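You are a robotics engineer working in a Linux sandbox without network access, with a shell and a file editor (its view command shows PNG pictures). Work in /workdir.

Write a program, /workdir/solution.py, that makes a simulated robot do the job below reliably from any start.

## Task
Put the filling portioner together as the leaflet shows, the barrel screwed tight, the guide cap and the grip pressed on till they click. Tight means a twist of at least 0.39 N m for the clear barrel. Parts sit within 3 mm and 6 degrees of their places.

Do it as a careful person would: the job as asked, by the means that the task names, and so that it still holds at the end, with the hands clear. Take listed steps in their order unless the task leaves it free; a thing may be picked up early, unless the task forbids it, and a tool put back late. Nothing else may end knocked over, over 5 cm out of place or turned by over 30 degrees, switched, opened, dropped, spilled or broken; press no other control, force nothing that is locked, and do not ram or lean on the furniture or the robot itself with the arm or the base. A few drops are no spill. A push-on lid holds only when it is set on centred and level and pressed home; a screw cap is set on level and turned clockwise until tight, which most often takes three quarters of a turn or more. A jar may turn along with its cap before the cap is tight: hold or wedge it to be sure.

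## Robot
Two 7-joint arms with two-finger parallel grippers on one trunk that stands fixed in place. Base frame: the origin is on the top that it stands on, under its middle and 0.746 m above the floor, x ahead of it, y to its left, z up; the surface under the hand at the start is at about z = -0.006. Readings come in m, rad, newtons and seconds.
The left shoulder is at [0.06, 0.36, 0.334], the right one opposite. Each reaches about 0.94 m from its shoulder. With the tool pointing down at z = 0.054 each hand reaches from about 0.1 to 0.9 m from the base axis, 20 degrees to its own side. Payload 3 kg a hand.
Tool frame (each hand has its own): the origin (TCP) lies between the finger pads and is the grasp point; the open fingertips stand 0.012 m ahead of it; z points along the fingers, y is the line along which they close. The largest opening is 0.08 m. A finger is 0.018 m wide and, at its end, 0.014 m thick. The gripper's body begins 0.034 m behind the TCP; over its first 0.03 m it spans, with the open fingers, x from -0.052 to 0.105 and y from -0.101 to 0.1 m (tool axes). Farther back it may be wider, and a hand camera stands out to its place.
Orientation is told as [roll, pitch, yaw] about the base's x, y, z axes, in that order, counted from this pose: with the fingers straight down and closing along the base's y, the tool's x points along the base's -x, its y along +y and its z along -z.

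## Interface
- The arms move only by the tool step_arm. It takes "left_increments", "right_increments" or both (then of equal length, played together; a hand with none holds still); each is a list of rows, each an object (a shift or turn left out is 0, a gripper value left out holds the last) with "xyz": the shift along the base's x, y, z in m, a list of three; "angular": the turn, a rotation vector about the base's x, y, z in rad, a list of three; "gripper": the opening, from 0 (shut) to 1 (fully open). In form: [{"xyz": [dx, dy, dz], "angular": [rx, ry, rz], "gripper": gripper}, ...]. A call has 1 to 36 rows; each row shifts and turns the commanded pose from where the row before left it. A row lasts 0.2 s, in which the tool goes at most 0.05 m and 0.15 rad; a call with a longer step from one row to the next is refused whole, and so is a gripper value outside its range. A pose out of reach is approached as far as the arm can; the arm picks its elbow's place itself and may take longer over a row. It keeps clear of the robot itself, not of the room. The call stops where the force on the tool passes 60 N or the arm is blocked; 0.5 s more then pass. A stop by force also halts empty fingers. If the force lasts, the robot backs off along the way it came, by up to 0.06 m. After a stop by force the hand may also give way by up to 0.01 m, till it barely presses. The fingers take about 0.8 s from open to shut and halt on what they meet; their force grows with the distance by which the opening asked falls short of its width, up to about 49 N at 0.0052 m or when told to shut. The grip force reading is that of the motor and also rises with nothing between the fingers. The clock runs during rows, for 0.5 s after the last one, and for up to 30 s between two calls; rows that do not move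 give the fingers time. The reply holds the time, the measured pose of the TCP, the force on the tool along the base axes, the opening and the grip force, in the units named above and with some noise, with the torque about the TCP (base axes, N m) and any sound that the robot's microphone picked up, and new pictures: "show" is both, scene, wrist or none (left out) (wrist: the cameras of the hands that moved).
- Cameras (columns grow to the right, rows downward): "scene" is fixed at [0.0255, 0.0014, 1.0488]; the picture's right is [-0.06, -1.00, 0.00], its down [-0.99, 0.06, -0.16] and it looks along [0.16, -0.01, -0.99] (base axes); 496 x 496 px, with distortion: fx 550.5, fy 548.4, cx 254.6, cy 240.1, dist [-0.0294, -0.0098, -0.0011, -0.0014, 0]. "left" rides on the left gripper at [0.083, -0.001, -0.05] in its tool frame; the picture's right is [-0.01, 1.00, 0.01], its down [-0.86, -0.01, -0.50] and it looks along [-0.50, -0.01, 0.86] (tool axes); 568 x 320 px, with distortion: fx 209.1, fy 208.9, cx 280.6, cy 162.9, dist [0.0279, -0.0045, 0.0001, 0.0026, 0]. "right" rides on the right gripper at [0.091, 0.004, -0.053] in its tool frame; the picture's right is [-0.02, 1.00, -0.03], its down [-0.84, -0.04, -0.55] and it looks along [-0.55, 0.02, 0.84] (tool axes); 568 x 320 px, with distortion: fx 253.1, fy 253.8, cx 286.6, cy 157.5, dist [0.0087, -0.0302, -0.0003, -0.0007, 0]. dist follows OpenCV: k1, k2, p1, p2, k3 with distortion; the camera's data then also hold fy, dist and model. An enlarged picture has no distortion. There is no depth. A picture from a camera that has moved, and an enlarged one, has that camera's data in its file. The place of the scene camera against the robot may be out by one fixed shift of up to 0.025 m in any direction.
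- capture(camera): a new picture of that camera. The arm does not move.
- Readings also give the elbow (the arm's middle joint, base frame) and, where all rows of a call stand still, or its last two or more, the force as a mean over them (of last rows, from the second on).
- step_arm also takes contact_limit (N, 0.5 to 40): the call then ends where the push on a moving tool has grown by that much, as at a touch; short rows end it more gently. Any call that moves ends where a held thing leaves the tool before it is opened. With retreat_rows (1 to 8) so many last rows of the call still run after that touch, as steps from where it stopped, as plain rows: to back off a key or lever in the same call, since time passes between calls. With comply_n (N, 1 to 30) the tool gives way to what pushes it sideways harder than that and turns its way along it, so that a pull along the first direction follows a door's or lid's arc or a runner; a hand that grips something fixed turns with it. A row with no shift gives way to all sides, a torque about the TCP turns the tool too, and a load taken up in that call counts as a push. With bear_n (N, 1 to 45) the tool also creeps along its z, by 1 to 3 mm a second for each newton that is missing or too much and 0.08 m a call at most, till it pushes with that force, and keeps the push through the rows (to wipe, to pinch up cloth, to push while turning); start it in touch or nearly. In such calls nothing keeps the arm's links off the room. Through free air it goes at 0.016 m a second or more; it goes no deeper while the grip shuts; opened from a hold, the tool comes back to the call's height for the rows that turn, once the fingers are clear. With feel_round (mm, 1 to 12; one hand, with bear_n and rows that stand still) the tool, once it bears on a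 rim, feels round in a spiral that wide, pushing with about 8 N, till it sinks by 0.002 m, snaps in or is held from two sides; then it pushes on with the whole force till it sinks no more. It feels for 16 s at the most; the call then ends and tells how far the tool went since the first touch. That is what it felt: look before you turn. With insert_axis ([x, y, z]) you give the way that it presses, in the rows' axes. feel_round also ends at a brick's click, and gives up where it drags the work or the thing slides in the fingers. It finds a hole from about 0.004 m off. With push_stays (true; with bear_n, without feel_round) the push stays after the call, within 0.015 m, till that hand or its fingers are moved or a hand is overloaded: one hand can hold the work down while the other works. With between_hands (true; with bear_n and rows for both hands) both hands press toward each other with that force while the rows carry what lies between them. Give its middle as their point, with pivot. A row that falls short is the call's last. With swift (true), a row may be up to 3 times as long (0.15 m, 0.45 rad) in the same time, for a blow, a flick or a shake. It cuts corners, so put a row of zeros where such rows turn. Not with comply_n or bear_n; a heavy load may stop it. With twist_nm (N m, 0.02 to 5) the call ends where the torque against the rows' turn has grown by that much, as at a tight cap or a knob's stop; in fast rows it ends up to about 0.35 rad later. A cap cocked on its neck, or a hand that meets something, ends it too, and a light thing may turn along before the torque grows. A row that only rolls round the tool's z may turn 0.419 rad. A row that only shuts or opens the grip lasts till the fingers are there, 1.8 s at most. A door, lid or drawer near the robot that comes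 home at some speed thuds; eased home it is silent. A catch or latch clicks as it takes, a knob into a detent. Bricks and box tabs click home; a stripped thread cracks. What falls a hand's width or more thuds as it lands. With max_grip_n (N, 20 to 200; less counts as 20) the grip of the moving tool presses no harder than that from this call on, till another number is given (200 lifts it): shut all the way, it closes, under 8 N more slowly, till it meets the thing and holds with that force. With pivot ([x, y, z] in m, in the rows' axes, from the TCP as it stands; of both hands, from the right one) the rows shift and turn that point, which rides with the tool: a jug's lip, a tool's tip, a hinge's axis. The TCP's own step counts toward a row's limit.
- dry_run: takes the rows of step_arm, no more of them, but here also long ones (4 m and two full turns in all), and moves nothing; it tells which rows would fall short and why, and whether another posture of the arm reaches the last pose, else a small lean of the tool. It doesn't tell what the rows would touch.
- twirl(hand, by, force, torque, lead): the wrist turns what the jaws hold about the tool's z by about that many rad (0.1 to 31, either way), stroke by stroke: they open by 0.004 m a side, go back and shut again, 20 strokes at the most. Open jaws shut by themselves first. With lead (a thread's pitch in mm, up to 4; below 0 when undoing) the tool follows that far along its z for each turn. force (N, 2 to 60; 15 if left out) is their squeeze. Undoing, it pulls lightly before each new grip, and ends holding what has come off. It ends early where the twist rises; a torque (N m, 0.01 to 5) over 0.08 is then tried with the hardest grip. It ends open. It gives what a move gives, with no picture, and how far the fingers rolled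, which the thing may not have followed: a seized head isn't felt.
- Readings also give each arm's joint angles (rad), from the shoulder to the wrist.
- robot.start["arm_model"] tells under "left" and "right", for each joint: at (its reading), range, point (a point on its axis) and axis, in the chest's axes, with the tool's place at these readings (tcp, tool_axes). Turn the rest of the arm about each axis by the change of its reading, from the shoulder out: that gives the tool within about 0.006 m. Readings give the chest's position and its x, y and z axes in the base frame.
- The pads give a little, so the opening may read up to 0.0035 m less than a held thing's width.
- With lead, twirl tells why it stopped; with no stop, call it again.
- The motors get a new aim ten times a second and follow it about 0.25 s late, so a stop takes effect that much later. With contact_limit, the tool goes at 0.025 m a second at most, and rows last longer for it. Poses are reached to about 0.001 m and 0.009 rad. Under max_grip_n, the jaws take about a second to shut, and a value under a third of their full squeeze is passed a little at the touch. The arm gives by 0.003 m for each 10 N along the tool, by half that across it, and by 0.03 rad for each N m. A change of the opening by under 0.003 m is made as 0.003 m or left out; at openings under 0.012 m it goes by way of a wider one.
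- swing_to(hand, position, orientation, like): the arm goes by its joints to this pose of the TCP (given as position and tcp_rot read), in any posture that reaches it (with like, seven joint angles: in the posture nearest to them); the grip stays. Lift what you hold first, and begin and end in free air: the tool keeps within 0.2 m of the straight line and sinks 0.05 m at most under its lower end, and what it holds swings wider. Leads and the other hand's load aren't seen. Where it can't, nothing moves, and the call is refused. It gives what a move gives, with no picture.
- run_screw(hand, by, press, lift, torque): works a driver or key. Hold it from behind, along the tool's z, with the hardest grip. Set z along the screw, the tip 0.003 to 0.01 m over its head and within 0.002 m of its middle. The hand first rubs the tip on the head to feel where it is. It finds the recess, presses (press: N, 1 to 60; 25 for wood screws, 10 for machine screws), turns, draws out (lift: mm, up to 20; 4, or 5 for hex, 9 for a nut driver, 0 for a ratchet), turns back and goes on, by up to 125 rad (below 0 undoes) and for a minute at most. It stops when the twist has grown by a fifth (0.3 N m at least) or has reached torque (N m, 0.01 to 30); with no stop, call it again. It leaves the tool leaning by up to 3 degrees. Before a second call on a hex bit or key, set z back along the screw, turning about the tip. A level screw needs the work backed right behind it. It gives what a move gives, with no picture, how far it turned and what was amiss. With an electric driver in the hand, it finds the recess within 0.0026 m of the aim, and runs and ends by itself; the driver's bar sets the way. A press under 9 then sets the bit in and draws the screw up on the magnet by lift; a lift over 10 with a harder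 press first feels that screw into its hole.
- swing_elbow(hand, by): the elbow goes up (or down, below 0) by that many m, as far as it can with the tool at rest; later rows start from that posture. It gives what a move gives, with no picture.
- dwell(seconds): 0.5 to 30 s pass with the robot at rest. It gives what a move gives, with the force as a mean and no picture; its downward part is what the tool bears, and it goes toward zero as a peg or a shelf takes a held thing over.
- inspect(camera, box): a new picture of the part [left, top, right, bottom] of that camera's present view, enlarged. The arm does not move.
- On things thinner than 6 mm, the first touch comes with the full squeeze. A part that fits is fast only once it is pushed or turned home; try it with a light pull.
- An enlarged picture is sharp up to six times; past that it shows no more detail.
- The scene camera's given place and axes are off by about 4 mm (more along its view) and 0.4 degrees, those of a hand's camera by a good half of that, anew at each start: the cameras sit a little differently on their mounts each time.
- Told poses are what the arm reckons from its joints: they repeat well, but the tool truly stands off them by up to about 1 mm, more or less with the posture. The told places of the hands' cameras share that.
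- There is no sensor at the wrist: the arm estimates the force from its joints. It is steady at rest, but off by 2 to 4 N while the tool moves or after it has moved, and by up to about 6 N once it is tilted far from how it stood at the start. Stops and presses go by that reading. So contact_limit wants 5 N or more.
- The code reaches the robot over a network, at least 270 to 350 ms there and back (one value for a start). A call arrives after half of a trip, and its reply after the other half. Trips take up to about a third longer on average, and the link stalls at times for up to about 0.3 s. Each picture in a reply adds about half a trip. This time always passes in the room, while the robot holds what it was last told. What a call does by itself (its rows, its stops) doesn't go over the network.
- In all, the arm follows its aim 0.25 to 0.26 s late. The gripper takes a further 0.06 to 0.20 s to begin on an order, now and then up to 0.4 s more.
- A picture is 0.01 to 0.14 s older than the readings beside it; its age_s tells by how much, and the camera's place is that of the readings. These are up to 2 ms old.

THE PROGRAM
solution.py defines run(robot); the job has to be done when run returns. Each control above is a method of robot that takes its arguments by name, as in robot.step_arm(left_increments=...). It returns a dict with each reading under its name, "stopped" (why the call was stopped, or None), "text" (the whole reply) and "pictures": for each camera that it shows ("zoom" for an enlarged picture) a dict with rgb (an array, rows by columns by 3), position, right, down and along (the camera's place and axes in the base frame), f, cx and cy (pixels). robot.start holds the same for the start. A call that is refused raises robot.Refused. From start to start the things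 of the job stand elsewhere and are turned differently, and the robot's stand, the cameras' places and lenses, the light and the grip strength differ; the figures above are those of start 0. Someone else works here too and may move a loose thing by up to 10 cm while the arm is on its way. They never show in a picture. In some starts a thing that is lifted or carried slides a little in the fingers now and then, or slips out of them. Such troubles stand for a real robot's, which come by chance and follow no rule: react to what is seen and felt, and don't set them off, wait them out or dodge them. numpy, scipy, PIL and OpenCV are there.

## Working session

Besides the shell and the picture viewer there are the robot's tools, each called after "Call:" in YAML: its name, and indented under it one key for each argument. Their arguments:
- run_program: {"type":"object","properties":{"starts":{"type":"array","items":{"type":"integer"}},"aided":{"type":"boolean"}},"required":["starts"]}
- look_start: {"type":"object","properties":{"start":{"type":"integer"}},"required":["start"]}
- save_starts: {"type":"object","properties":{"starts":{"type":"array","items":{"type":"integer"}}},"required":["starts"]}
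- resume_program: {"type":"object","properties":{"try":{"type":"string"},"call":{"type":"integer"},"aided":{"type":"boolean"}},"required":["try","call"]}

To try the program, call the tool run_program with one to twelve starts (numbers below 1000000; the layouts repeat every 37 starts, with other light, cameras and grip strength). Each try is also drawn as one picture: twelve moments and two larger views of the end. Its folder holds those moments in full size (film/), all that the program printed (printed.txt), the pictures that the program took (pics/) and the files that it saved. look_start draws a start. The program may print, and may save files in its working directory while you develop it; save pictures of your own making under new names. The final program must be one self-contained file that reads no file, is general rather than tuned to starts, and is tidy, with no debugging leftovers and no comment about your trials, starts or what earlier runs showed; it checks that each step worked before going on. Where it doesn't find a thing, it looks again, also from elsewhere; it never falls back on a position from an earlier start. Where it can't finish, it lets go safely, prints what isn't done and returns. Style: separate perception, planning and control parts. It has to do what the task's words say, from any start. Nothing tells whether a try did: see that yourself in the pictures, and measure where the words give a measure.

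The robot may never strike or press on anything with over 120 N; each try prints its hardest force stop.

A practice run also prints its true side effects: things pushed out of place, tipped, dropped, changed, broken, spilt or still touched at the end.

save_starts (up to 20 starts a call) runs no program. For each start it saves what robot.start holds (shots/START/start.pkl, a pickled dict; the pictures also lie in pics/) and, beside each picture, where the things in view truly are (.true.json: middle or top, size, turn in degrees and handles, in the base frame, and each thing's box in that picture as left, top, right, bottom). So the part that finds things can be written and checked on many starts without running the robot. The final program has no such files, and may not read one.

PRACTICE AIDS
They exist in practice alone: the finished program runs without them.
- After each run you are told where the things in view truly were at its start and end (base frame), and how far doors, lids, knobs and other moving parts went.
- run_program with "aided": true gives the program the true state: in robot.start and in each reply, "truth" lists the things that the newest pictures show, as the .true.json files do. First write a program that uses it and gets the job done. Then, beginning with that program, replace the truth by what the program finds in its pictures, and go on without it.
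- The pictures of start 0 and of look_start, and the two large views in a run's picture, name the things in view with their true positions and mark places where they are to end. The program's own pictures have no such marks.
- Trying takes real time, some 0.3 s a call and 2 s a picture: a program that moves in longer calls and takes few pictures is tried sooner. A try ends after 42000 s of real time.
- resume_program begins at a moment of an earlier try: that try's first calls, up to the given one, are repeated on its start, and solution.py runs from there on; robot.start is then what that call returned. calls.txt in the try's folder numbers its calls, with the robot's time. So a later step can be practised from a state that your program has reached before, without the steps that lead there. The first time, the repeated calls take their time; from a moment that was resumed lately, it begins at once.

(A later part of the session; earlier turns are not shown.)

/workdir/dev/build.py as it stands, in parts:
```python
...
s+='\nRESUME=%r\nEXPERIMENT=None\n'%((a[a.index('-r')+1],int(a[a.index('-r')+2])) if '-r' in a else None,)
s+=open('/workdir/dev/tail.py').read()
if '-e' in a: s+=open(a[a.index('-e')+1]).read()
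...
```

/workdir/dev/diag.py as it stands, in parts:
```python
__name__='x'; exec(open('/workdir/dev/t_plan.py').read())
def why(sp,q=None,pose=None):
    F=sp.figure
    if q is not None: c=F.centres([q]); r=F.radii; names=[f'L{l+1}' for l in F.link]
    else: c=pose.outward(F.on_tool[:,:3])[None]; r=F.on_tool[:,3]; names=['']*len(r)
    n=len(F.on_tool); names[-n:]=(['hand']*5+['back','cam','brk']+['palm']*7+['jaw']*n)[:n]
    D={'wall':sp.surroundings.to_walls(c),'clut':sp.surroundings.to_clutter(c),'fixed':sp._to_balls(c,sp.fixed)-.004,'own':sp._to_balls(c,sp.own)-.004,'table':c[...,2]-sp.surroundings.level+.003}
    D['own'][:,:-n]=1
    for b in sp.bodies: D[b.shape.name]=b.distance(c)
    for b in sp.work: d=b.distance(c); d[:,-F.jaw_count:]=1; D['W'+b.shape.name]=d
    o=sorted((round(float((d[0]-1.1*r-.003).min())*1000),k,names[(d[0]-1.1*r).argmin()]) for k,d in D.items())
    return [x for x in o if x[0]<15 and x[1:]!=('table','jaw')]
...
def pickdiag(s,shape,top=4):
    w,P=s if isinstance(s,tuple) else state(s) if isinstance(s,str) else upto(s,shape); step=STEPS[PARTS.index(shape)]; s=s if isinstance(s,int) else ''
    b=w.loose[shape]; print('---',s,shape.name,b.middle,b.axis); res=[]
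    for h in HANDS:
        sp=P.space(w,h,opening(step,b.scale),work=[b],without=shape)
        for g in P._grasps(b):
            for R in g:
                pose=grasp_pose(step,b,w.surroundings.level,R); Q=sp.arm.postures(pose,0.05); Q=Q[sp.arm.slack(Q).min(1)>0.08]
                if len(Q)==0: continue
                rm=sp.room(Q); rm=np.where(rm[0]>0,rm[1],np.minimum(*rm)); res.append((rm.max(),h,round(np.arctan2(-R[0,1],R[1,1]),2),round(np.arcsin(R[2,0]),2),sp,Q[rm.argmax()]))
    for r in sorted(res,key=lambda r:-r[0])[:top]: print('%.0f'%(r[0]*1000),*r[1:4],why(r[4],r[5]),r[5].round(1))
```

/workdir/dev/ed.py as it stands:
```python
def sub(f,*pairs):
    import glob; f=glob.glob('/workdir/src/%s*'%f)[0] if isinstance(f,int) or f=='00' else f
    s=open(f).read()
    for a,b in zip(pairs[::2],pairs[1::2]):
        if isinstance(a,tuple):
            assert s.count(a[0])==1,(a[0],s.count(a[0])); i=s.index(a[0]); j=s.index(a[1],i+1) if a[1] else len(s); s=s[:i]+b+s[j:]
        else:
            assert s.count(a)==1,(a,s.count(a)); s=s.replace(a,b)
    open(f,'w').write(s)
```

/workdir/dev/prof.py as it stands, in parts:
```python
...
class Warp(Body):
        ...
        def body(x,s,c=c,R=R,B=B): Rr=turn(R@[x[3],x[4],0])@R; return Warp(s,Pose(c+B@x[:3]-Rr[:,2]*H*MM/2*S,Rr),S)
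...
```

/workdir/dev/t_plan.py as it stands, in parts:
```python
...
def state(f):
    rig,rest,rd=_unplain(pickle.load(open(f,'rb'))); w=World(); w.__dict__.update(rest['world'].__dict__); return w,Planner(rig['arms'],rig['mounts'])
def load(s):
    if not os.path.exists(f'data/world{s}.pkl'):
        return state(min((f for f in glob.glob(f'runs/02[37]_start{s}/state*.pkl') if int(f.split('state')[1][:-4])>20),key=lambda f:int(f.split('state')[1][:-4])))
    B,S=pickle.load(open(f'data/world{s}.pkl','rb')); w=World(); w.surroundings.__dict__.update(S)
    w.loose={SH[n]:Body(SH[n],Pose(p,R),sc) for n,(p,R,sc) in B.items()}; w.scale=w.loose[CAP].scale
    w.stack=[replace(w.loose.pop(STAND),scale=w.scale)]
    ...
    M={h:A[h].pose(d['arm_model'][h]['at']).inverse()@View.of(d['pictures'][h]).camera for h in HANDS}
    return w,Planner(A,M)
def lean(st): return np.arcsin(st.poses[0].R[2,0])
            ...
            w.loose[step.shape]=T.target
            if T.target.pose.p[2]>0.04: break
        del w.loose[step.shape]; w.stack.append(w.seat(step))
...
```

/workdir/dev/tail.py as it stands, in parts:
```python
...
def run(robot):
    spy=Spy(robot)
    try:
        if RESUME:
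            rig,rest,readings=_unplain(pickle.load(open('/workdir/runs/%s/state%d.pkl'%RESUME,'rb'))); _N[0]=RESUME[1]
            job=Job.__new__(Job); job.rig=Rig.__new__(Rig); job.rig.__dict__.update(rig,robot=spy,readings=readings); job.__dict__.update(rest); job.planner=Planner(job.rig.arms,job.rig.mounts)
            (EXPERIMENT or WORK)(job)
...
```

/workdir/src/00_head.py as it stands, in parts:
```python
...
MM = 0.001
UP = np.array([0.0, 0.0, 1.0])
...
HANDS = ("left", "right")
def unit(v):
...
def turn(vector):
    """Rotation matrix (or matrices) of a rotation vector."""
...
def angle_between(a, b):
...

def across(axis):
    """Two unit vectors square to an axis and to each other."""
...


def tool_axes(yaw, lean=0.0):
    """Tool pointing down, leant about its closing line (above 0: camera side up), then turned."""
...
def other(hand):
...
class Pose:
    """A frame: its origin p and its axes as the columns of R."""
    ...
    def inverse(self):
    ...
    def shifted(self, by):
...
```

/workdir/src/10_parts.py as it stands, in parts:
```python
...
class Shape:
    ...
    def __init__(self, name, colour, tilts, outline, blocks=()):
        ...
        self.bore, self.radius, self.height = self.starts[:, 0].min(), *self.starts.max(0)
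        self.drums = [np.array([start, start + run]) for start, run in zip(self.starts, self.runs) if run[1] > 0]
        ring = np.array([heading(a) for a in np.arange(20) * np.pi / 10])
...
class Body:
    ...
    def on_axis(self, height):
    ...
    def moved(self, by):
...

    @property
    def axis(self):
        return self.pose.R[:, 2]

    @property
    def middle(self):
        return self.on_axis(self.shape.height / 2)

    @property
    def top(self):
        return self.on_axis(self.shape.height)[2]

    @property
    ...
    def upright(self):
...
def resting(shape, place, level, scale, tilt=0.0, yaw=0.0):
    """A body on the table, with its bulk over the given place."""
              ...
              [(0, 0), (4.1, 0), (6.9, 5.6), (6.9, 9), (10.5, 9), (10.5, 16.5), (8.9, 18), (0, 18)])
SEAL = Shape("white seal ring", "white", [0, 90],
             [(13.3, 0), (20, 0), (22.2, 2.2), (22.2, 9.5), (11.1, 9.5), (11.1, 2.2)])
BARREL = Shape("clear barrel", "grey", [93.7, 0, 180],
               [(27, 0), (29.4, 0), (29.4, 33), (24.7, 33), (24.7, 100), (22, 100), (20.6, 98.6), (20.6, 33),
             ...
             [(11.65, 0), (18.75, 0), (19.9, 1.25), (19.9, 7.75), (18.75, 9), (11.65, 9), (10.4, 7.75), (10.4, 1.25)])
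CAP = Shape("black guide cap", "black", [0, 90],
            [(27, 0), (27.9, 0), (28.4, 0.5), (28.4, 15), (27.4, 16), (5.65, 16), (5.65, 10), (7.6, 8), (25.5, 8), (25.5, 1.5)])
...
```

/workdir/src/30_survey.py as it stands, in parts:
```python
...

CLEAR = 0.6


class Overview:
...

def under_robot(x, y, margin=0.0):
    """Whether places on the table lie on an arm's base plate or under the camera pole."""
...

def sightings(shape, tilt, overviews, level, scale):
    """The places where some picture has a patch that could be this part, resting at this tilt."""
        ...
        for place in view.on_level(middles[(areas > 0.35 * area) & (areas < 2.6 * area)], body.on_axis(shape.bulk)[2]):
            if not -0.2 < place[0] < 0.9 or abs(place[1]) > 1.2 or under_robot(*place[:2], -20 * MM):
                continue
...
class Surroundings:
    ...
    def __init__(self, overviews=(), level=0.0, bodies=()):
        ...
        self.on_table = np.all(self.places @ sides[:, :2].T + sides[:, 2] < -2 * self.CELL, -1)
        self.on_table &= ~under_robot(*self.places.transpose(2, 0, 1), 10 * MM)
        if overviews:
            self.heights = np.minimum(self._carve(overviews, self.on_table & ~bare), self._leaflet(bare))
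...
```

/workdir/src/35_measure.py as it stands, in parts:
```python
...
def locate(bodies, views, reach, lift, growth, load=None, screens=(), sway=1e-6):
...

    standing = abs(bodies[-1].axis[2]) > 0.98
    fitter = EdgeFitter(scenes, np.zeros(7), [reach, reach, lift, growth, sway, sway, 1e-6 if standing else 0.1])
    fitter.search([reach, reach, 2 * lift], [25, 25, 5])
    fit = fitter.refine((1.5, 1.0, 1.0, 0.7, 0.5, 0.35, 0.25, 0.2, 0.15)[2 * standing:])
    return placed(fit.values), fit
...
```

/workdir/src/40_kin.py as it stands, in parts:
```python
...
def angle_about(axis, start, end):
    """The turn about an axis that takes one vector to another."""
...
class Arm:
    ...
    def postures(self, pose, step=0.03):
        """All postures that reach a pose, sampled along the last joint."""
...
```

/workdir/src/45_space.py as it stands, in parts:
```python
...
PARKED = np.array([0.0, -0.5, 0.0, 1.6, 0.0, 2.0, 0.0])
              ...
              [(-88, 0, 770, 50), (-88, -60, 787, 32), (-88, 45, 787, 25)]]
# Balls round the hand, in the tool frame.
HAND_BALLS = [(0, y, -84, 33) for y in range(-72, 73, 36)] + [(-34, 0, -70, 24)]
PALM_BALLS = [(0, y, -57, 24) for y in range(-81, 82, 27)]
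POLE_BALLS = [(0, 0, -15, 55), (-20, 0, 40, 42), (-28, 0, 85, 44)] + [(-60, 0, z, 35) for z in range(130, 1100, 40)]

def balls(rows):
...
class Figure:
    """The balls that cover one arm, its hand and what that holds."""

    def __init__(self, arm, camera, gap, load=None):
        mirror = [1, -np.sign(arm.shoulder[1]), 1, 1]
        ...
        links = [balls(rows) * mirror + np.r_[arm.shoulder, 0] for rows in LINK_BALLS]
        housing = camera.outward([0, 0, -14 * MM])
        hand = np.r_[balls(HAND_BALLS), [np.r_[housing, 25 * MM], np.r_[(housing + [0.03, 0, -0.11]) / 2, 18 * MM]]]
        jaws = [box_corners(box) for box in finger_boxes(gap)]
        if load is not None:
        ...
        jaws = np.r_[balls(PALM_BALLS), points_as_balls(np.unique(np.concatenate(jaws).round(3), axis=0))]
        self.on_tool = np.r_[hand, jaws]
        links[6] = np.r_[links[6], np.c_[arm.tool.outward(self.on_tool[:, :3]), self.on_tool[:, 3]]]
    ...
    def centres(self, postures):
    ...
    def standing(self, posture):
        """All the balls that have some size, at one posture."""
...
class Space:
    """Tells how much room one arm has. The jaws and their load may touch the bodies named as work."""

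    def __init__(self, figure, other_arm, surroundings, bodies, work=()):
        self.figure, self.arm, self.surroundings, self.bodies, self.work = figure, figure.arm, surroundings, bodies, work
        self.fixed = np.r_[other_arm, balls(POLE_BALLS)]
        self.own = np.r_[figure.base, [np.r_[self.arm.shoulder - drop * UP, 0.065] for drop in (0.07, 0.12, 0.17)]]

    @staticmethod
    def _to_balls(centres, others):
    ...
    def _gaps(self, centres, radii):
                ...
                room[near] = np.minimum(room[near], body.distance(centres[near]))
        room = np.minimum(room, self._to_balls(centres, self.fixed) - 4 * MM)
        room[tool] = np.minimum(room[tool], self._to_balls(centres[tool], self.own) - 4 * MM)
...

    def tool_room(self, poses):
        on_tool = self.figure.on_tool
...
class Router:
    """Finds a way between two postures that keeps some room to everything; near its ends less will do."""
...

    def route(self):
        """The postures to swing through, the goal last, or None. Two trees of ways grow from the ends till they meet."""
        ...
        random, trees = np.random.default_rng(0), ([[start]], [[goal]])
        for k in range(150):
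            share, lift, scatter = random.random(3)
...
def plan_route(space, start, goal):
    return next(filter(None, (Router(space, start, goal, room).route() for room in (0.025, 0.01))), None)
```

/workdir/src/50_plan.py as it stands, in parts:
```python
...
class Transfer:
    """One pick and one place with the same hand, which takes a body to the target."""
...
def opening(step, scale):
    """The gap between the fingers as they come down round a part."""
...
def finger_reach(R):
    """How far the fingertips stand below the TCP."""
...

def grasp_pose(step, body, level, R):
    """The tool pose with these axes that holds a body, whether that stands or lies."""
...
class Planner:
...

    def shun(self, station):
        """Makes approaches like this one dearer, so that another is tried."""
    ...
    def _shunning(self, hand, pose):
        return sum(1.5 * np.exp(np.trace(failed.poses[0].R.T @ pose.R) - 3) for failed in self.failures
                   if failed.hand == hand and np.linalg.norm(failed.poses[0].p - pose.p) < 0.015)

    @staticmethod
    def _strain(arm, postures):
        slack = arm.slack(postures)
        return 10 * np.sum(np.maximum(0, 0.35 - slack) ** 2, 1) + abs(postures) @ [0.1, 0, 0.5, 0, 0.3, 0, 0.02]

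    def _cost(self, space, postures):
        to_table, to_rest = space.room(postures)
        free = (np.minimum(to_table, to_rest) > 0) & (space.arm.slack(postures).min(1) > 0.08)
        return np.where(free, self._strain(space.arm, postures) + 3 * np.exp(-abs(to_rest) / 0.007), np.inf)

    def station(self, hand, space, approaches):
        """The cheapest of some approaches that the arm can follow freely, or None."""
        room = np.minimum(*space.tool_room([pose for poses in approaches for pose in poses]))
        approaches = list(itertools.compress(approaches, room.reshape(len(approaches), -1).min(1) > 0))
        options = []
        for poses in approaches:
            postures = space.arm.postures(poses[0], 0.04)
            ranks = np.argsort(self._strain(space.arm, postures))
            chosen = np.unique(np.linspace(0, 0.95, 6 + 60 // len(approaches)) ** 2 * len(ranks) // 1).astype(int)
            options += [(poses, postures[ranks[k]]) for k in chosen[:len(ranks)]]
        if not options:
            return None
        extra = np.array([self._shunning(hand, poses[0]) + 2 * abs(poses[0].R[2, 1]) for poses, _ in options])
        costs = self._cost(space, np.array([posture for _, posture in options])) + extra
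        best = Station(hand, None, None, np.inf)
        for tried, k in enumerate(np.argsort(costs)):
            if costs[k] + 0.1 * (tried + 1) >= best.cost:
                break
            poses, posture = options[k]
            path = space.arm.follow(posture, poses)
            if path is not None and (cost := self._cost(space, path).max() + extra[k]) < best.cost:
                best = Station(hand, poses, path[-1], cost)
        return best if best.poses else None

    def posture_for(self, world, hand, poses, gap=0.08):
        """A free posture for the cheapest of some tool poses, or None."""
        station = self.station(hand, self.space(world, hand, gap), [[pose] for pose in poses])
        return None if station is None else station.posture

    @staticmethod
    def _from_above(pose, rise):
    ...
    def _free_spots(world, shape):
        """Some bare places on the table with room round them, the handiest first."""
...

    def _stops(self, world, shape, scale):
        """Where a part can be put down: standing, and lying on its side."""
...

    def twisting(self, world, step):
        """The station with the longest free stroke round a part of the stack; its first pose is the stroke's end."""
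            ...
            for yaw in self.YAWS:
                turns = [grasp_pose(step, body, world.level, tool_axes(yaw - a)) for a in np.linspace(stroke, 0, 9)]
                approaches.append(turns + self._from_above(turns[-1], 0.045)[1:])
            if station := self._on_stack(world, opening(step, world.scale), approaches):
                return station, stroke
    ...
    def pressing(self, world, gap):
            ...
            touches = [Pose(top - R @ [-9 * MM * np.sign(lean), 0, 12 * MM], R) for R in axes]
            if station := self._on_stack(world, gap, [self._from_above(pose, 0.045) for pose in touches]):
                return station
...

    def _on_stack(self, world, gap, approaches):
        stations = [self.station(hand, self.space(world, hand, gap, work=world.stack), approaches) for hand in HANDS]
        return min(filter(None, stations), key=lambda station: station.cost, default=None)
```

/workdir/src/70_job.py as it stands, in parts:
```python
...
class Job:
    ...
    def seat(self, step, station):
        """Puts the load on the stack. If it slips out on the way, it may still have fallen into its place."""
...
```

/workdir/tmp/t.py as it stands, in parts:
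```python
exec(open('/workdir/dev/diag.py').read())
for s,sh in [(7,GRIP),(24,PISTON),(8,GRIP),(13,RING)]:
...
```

```bash
cd /workdir
python3 - <<'E'
exec(open('dev/ed.py').read())
sub('00',"def across(axis):",'''def turn_onto(a, b):
    """The least turn that takes one direction to another."""
    return turn(unit(np.cross(a, b)) * angle_between(a, b))


def across(axis):''')
sub(10,"    @property\n    def upright(self):\n        return self.axis[2] > 0.98\n",'''    @property
    def tilt(self):
        return angle_between(self.axis, UP)

    @property
    def yaw(self):
        return np.arctan2(self.axis[1], self.axis[0])

    @property
    def lying(self):
        return abs(self.axis[2]) < 0.9
''','"white", [0, 90],\n             [(13.3','"white", [0, 90, 180],\n             [(13.3','[93.7, 0, 180]','[93.7, 0]','"black", [0, 90]','"black", [0, 90, 180]')
sub(35,"    standing = abs(bodies[-1].axis[2]) > 0.98\n","    lying = bodies[-1].lying\n","1e-6 if standing else 0.1","0.1 if lying else 1e-6","[2 * standing:]","[0 if lying else 2:]")
sub(45,("# Balls round the hand","POLE_BALLS"),'''# Balls in the tool frame: round the hand's back, its body and its camera, and round its palm.
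HAND_BALLS = [(-34, 0, -70, 24), *((0, y, -84, 33) for y in range(-72, 73, 36)),
              (58, 0, -90, 18), (86, -8, -72, 23), (86, 8, -72, 23)]
PALM_BALLS = [(0, y, -57, 24) for y in range(-81, 82, 27)]
''',"def __init__(self, arm, camera, gap, load=None)","def __init__(self, arm, gap, load=None)",
("        housing = ","        jaws = [box"),"","np.r_[hand, jaws]","np.r_[balls(HAND_BALLS), jaws]",
("        room = np.minimum(room, self._to_balls(centres, self.fixed)","    def tool_room"),'''        to_robot = self._to_balls(centres, self.fixed)
        to_robot[tool] = np.minimum(to_robot[tool], self._to_balls(centres[tool], self.own))
        to_robot[tool][:, 0] -= self.KEPT_FROM_BACK
        room = np.minimum(room + self.BRUSH, to_robot - self.KEPT) - 1.1 * radii
        floor = np.where(on_plate(centres[..., 0], centres[..., 1]), PLATE_TOP, self.surroundings.level)
        return np.min(centres[..., 2] - floor - 1.15 * radii, 1), room.min(1)

''','''named as work."""
''','''named as work.

    The robot keeps some way from itself, and more with the back of a hand. Other things may at worst be brushed.
    """

    KEPT, KEPT_FROM_BACK, BRUSH = 7 * MM, 14 * MM, 3 * MM
''',"for k in range(150):","for k in range(tries):","def route(self):","def route(self, tries):",
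"    return next(filter(None, (Router(space, start, goal, room).route() for room in (0.025, 0.01))), None)",
"    routes = (Router(space, start, goal, room).route(tries) for room, tries in ((0.03, 150), (0.018, 300), (0.009, 900)))\n    return next(filter(None, routes), None)")
sub(30,("def under_robot","def sightings"),'''def on_plate(x, y, margin=0.0):
    """Whether places lie on the plate that an arm stands on."""
    return (x < 0.155 + margin) & (abs(abs(y) - 0.36) < 0.097 + margin)


def under_robot(x, y):
    """Whether places lie under an arm's base or the foot of the camera pole."""
    return (np.hypot(np.maximum(x - 0.06, 0), abs(y) - 0.36) < 0.08) | (np.hypot(np.maximum(x, 0), y) < 0.05)


''',"under_robot(*place[:2], -20 * MM)","under_robot(*place[:2])",
"        self.on_table &= ~under_robot(*self.places.transpose(2, 0, 1), 10 * MM)\n","        x, y = self.places.transpose(2, 0, 1)\n        self.on_table &= ~on_plate(x, y, 15 * MM) & ~ndimage.binary_dilation(under_robot(x, y), iterations=6)\n",
"CLEAR = 0.6\n","CLEAR = 0.6\nPLATE_TOP = 1 * MM\n")
sub(50,("def grasp_pose","    def shun"),'''def finger_lift(pose, level):
    """How far a tool pose must be raised for the fingers to stay off the table."""
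    return max(0.0, level + 1.5 * MM + finger_reach(pose.R) - pose.p[2])


def grasp_pose(step, body, R):
    """The tool pose with these axes that holds a body, whether that stands or lies."""
    pose = Pose(body.on_axis(step.tip) + body.axis * max(finger_reach(body.pose.R.T @ R), 9 * MM), R)
    return pose.shifted(finger_lift(pose, body.bottom) * (UP - body.axis * [0.5, 0.5, 0.0]))


def as_held(step, body, tool):
    """A body in the tool frame, once the fingers have centred and squared it."""
    load = body.moved(tool.inverse())
    load = load.moved(Pose(np.zeros(3), turn_onto(load.axis, load.axis * [1, 0, 1])))
    return replace(load, pose=load.pose.shifted([0, -load.on_axis(step.tip)[1], 0]))


class Planner:
    """Chooses hands, grasps and postures. The arm that doesn't work is taken to be parked."""

    YAWS = np.arange(24) * np.pi / 12
    LEANS = (0.0, 0.2, -0.2, 0.4, -0.4, 0.6, -0.59, 0.75, 0.9)
    # Ways in to a grasp: how much steeper than along the fingers, and how long.
    WAYS_IN = ((0.0, 0.105), (2.0, 0.105), (-0.5, 0.09), (0.0, 0.065), (20.0, 0.065))
    EASY = 4.0

    def __init__(self, arms):
        self.arms = arms
        self.failures = []

    def space(self, world, hand, gap, load=None, work=(), without=None, other_posture=PARKED):
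        other_arm = Figure(self.arms[other(hand)], 0.08).standing(other_posture)
        bodies = [body for body in world.bodies if body.shape is not without and not any(body is w for w in work)]
        return Space(Figure(self.arms[hand], gap, load), other_arm, world.surroundings, bodies, work)

''',"3 * np.exp(-abs(to_rest) / 0.007)","7 * np.exp(-abs(to_rest) / 0.007)","sum(1.5 * np.exp","sum(2 * np.exp",
("    @staticmethod\n    def _from_above","    @staticmethod\n    def _free_spots"),'''    @staticmethod
    def _from_above(pose, rise):
        """An approach straight down. A leaning tool begins it a little aside, where its camera sees what is below."""
        aside = -0.07 * pose.R[2, 0] * np.cross(UP, pose.R[:, 1])
        return [pose.shifted(h * UP) for h in np.linspace(0, rise, 3)] + [pose.shifted((rise + 0.06) * UP + aside)]

    def _pick(self, world, hand, step, body, touches):
        space = self.space(world, hand, opening(step, body.scale), work=[body], without=step.shape)
        for steeper, length in self.WAYS_IN:
            backs = np.r_[0, np.linspace(0.035, length, 3)]
            approaches = [[pose.shifted(back * unit(steeper * UP - pose.R[:, 2])) for back in backs] for pose in touches]
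            if station := self.station(hand, space, approaches):
                return station
        return None

    def _place(self, world, hand, step, load, target, seated):
        work = world.stack if seated else []
        space = self.space(world, hand, opening(step, load.scale), load, work, without=step.shape)
        rise = max([body.top - target.pose.p[2] for body in work] + [0.0]) + 12 * MM
        rolls = self.YAWS
        if target.lying:
            closing = target.pose.R @ load.pose.R[1]
            rolls = angle_about(target.axis, closing, np.cross(UP, target.axis)) + np.array([0, np.pi])
        touches = [target.pose @ Pose(np.zeros(3), turn(roll * UP)) @ load.pose.inverse() for roll in rolls]
        touches = [pose.shifted(finger_lift(pose, world.level) * UP) for pose in touches]
        return self.station(hand, space, [self._from_above(pose, rise) for pose in touches])

    def _grasps(self, step, body):
        """Groups of tool poses that hold a body alike, each with a price for being awkward.

        In a tight spot, a standing part is taken off its middle, and a long one that lies is taken askew or lower down.
        """
        if not body.lying:
            for lean, off in [(lean, 0.0) for lean in self.LEANS] + [(-0.59, 5 * MM), (0.9, 5 * MM), (-0.59, 10 * MM)]:
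                poses = [grasp_pose(step, body, tool_axes(yaw, lean)) for yaw in self.YAWS]
                yield off / (3 * MM), [pose.shifted(-off * unit(pose.R[:, 2] * [1, 1, 0])) for pose in poses]
            return
        kinds = [(lean, 0.0, 0.0) for lean in self.LEANS[::-1]]
        if step.shape.long:
            kinds += [(0.0, skew, lower) for skew in (0.0, 0.4, -0.4) for lower in (0.0, 0.5) if skew or lower]
        for (lean, skew, lower), flip in itertools.product(kinds, (0, np.pi)):
            axes = [turn(roll * body.axis) @ tool_axes(body.yaw + flip + skew, lean) for roll in (0.0, 0.22, -0.22)]
            yield 4 * abs(skew) + lower, [grasp_pose(step, body, R).shifted(-lower * step.tip * body.axis) for R in axes]

    def transfers(self, world, step, body, targets, seated=False):
        """For each target that one pick and one place can bring the body to: the cheapest way."""
        groups, picks = list(self._grasps(step, body)), {}
        steepest = 1.7 if not seated else 0.65 if step.shape.long else 1.05
        for target in targets:
            best = Transfer(None, None, target, seated, np.inf)
            for (k, (price, touches)), hand in itertools.product(enumerate(groups), HANDS):
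                slant = abs(angle_between(-touches[0].R[:, 2], body.axis) - target.tilt)
                price += slant * (2.5 if seated else 0.5)
                if slant > steepest or price + 0.2 > best.cost:
                    continue
                if (k, hand) not in picks:
                    picks[k, hand] = self._pick(world, hand, step, body, touches)
                pick = picks[k, hand]
                if pick and pick.cost + price < best.cost:
                    place = self._place(world, hand, step, as_held(step, body, pick.poses[0]), target, seated)
                    if place and (cost := pick.cost + place.cost + price) < best.cost:
                        best = Transfer(pick, place, target, seated, cost)
            if best.pick:
                yield best

''',("    def _stops","    def twisting"),'''    def _stops(self, world, shape, tilt):
        """Where a part can be put down: standing, and lying at some tilt."""
        spots, level = self._free_spots(world, shape), world.level + MM
        return ([resting(shape, spot, level, world.scale) for spot in spots],
                [resting(shape, spot, level, world.scale, tilt, yaw) for spot in spots[:3] for yaw in self.YAWS[::4]])

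    def putting_aside(self, world, hand, step, load):
        for target in itertools.chain(*self._stops(world, step.shape, np.pi / 2)):
            if place := self._place(world, hand, step, load, target, False):
                return Transfer(None, place, target, False, place.cost)
        return None

    def next_transfer(self, world, step, body, stops=2):
        """The first move on a part's way to its seat, with the cost of the whole way.

        Stops on the table serve to turn the part over, to stand it up, to get a better hold or to change hands.
        """
        direct = next(self.transfers(world, step, body, [world.seat(step, step.fall)], seated=True), None)
        limit = direct.cost if direct else np.inf
        if limit < self.EASY:
            return direct
        kinds = self._stops(world, step.shape, body.tilt if body.lying else np.radians(94))
        for targets in kinds[:stops if body.tilt > 0.5 else min(stops, 1)]:
            for transfer in sorted(itertools.islice(self.transfers(world, step, body, targets), 8), key=lambda t: t.cost):
                if transfer.cost + 2 > limit:
                    break
                onward = self.next_transfer(world, step, transfer.target, int(transfer.target.lying))
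                if onward and (cost := transfer.cost + onward.cost + 1.5) < limit:
                    return replace(transfer, cost=cost)
        return direct

    def viewing(self, world, body):
        """The station from which a hand's camera has a close view of a body."""
        axes = [tool_axes(yaw, lean) for yaw in self.YAWS[::2] for lean in (0.0, -0.3)]
        poses = [[Pose(body.middle - back * R[:, 2], R)] for R in axes for back in (0.17, 0.25)]
        return self._either_hand(world, 0.08, poses)

''',"grasp_pose(step, body, world.level, tool_axes(yaw - a))","grasp_pose(step, body, tool_axes(yaw - a))",
"self._on_stack(world, opening(step, world.scale), approaches)","self._either_hand(world, opening(step, world.scale), approaches, world.stack)",
"self._on_stack(world, gap, [self._from_above(pose, 0.045) for pose in touches])","self._either_hand(world, gap, [self._from_above(pose, 0.045) for pose in touches], world.stack)",
"def _on_stack(self, world, gap, approaches):","def _either_hand(self, world, gap, approaches, work=()):","gap, work=world.stack), approaches) for","gap, work=work), approaches) for")
sub(10,"        self.drums = ","        self.long = self.height > 3 * self.radius\n        self.drums = ")
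sub('dev/t_plan.py',"Planner(rig['arms'],rig['mounts'])","Planner(rig['arms'])","Planner(A,M)","Planner(A)","T.target.pose.p[2]>0.04","T.seated")
sub('dev/diag.py',"['hand']*5+['back','cam','brk']","['back']+['hand']*5+['brk','cam','cam']","""for g in P._grasps(b):
            for R in g:
                pose=grasp_pose(step,b,w.surroundings.level,R);""","""for _,g in P._grasps(step,b):
            for pose in g:
                R=pose.R;""","    for b in sp.bodies","    for k in('own','fixed'): D[k][:,-n]-=.014\n    for b in sp.bodies")
sub('dev/tail.py',"Planner(job.rig.arms,job.rig.mounts)","Planner(job.rig.arms)")
E
export OMP_NUM_THREADS=1; (python3 dev/t_plan.py 2 6 7 8 9 13 > tmp/p1.txt 2>&1 &  python3 dev/t_plan.py 17 19 24 26 32 36 > tmp/p2.txt 2>&1; wait); cat tmp/p1.txt tmp/p2.txt
```

```text
2 20s/1 noz:R+ val:R(1.9) rin:L0.4,0.4(1.3) bar:L0.7,-0.9(7.7)++R0.2,0.2(1.4)++ scr2.4(0.4) pis:R+ rin:R cap:R+ sle:L gri:R(1.1)++
6 19s/1 noz:L0.2,0.2(1.8) val:L-0.2,-0.2(2.3) rin:L-0.2,-0.2(1.4)+ bar:L-0.0,1.5(5.4)+++L0.2,0.2(1.3) scr2.4(1.9) pis:L-0.2,-0.2(1.2) rin:L0.9,0.9(3.2)+ cap:L0.2,0.2(1.3) sle:L0.4,0.4(1.4) gri:L0.4,0.4(1.4)
7 29s/9 noz:R+ val:R rin:L0.8,0.8(2.5)++ bar:L0.4,-1.2(4.2)+++R scr2.4(0.4) pis:L0.4,0.4(1.4) rin:R+ cap:R(1.1)+ sle:R0.2,0.2(1.1)+ gri:R-0.2,-0.2(2.6)++++++
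8 31s/4 noz:R0.4,0.4(2.2) val:L rin:R-0.2,-0.2(1.2) bar:L0.4,-1.2(3.9)+R0.2,0.2(1.2) scr2.4(0.4) pis:L0.4,0.4(1.5) rin:R0.8,0.8(2.8)++++ cap:L++ sle:L-0.2,-0.2(1.1) gri:L-0.2,-0.2(1.8)+++++
9 27s/2 noz:L val:L rin:L bar:R-0.0,1.5(5.1)+L-0.2,-0.2(1.2) scr2.4(0.2) pis:R rin:R-0.2,-0.2(3.3)++++ cap:R(1.7)++ sle:L+ gri:R-0.4,-0.4(4.6)
13 19s/2 noz:R0.4,0.4(2.1) val:L0.2,0.2 rin:L+ bar:R0.4,-1.2(4.1)+L scr2.4(0.7) pis:L rin:L0.4,0.4(2.9)++++ cap:L0.2,0.2(1.8)+++ sle:L-0.2,-0.2(3.2)++ gri:L
17 20s/4 noz:R val:L rin:L+ bar:R-0.0,1.5(8.2)+++++++L scr2.4(0.4) pis:L+ rin:R0.9,0.9(7.0)+++++ cap:R sle:R+ gri:L
19 27s/0 noz:R-0.2,-0.2(2.0) val:L0.2,0.2 rin:R0.6,0.6(3.0)+ bar:L-0.0,1.5(4.9)R scr2.4(0.8) pis:L-0.2,-0.2 rin:R(1.3)++ cap:L sle:L gri:L
24 28s/5 noz:R-0.2,-0.2(2.0) val:L0.2,0.2(1.8) rin:L bar:L-0.2,1.4(5.3)++R(1.7)++ scr2.4(0.5) pis:R rin:L0.8,0.8(7.8)+++ cap:L sle:R-0.2,-0.2(1.1) gri:L+
26 19s/0 noz:R0.9,0.9(8.6) val:R(1.2) rin:R bar:L0.8,-0.9(3.3)++R scr2.4(0.3) pis:L+ rin:R cap:L sle:L0.2,0.2(1.2) gri:L
32 51s/15 noz:R val:R rin:L0.9,0.9(5.9) bar:R(8.2)+L-0.2,1.4(3.6)++R scr2.4(0.5) pis:L-0.2,-0.2(1.2)++ rin:R0.9,0.9(5.4)+++++ cap:L+ sle:L gri:L(1.3)+
36 13s/0 noz:L-0.2,-0.2(1.1) val:R rin:R bar:R0.6,-1.0(3.7)R scr2.4(0.4) pis:L0.2,0.2 rin:R-0.2,-0.2(3.0)+ cap:R sle:L-0.4,-0.4(1.6) gri:L-0.2,-0.2(1.1)
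```

```bash
cd /workdir && wc -l src/* && ls dev runs | head -100
```

```text
   86 src/00_head.py
  226 src/10_parts.py
  167 src/20_see.py
  274 src/30_survey.py
   54 src/35_measure.py
   67 src/38_world.py
  106 src/40_kin.py
  160 src/45_space.py
  260 src/50_plan.py
  128 src/60_rig.py
  392 src/70_job.py
 1920 total
dev:
base.py
build.py
diag.py
e1.py
e2.py
e3.py
e3b.py
e4.py
e5.py
e6.py
ed.py
fing.py
fing2.py
fing3.py
lg.sh
lib.py
prof.py
prof2.py
rg.sh
seg0.py
t_find.py
t_floor.py
t_kin.py
t_map.py
t_mask.py
t_plan.py
t_scale.py
t_seat.py
t_self.py
t_show.py
tail.py
unplain.py
x1.py
x2.py
x3.py
x4.py
x5.py

runs:
003_start7
004_start7
005_start14
006_start34
007_start0
007_start1
007_start10
007_start11
007_start2
007_start3
007_start4
007_start5
007_start6
007_start7
007_start8
007_start9
008_start14
009_start14
010_start14
011_start29
012_start29
013_start29
014_start29
015_start14
016_start13
016_start14
016_start17
016_start19
016_start24
016_start31
016_start32
016_start35
017_start31
017_start4
018_start31
018_start4
019_start31
020_start31
021_start31
022_start31
023_start12
023_start15
023_start16
023_start18
023_start20
023_start21
024_start18
025_start18
026_start15
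027_start15
027_start22
027_start23
027_start25
027_start26
027_start27
027_start28
027_start29
027_start30
027_start33
027_start34
```

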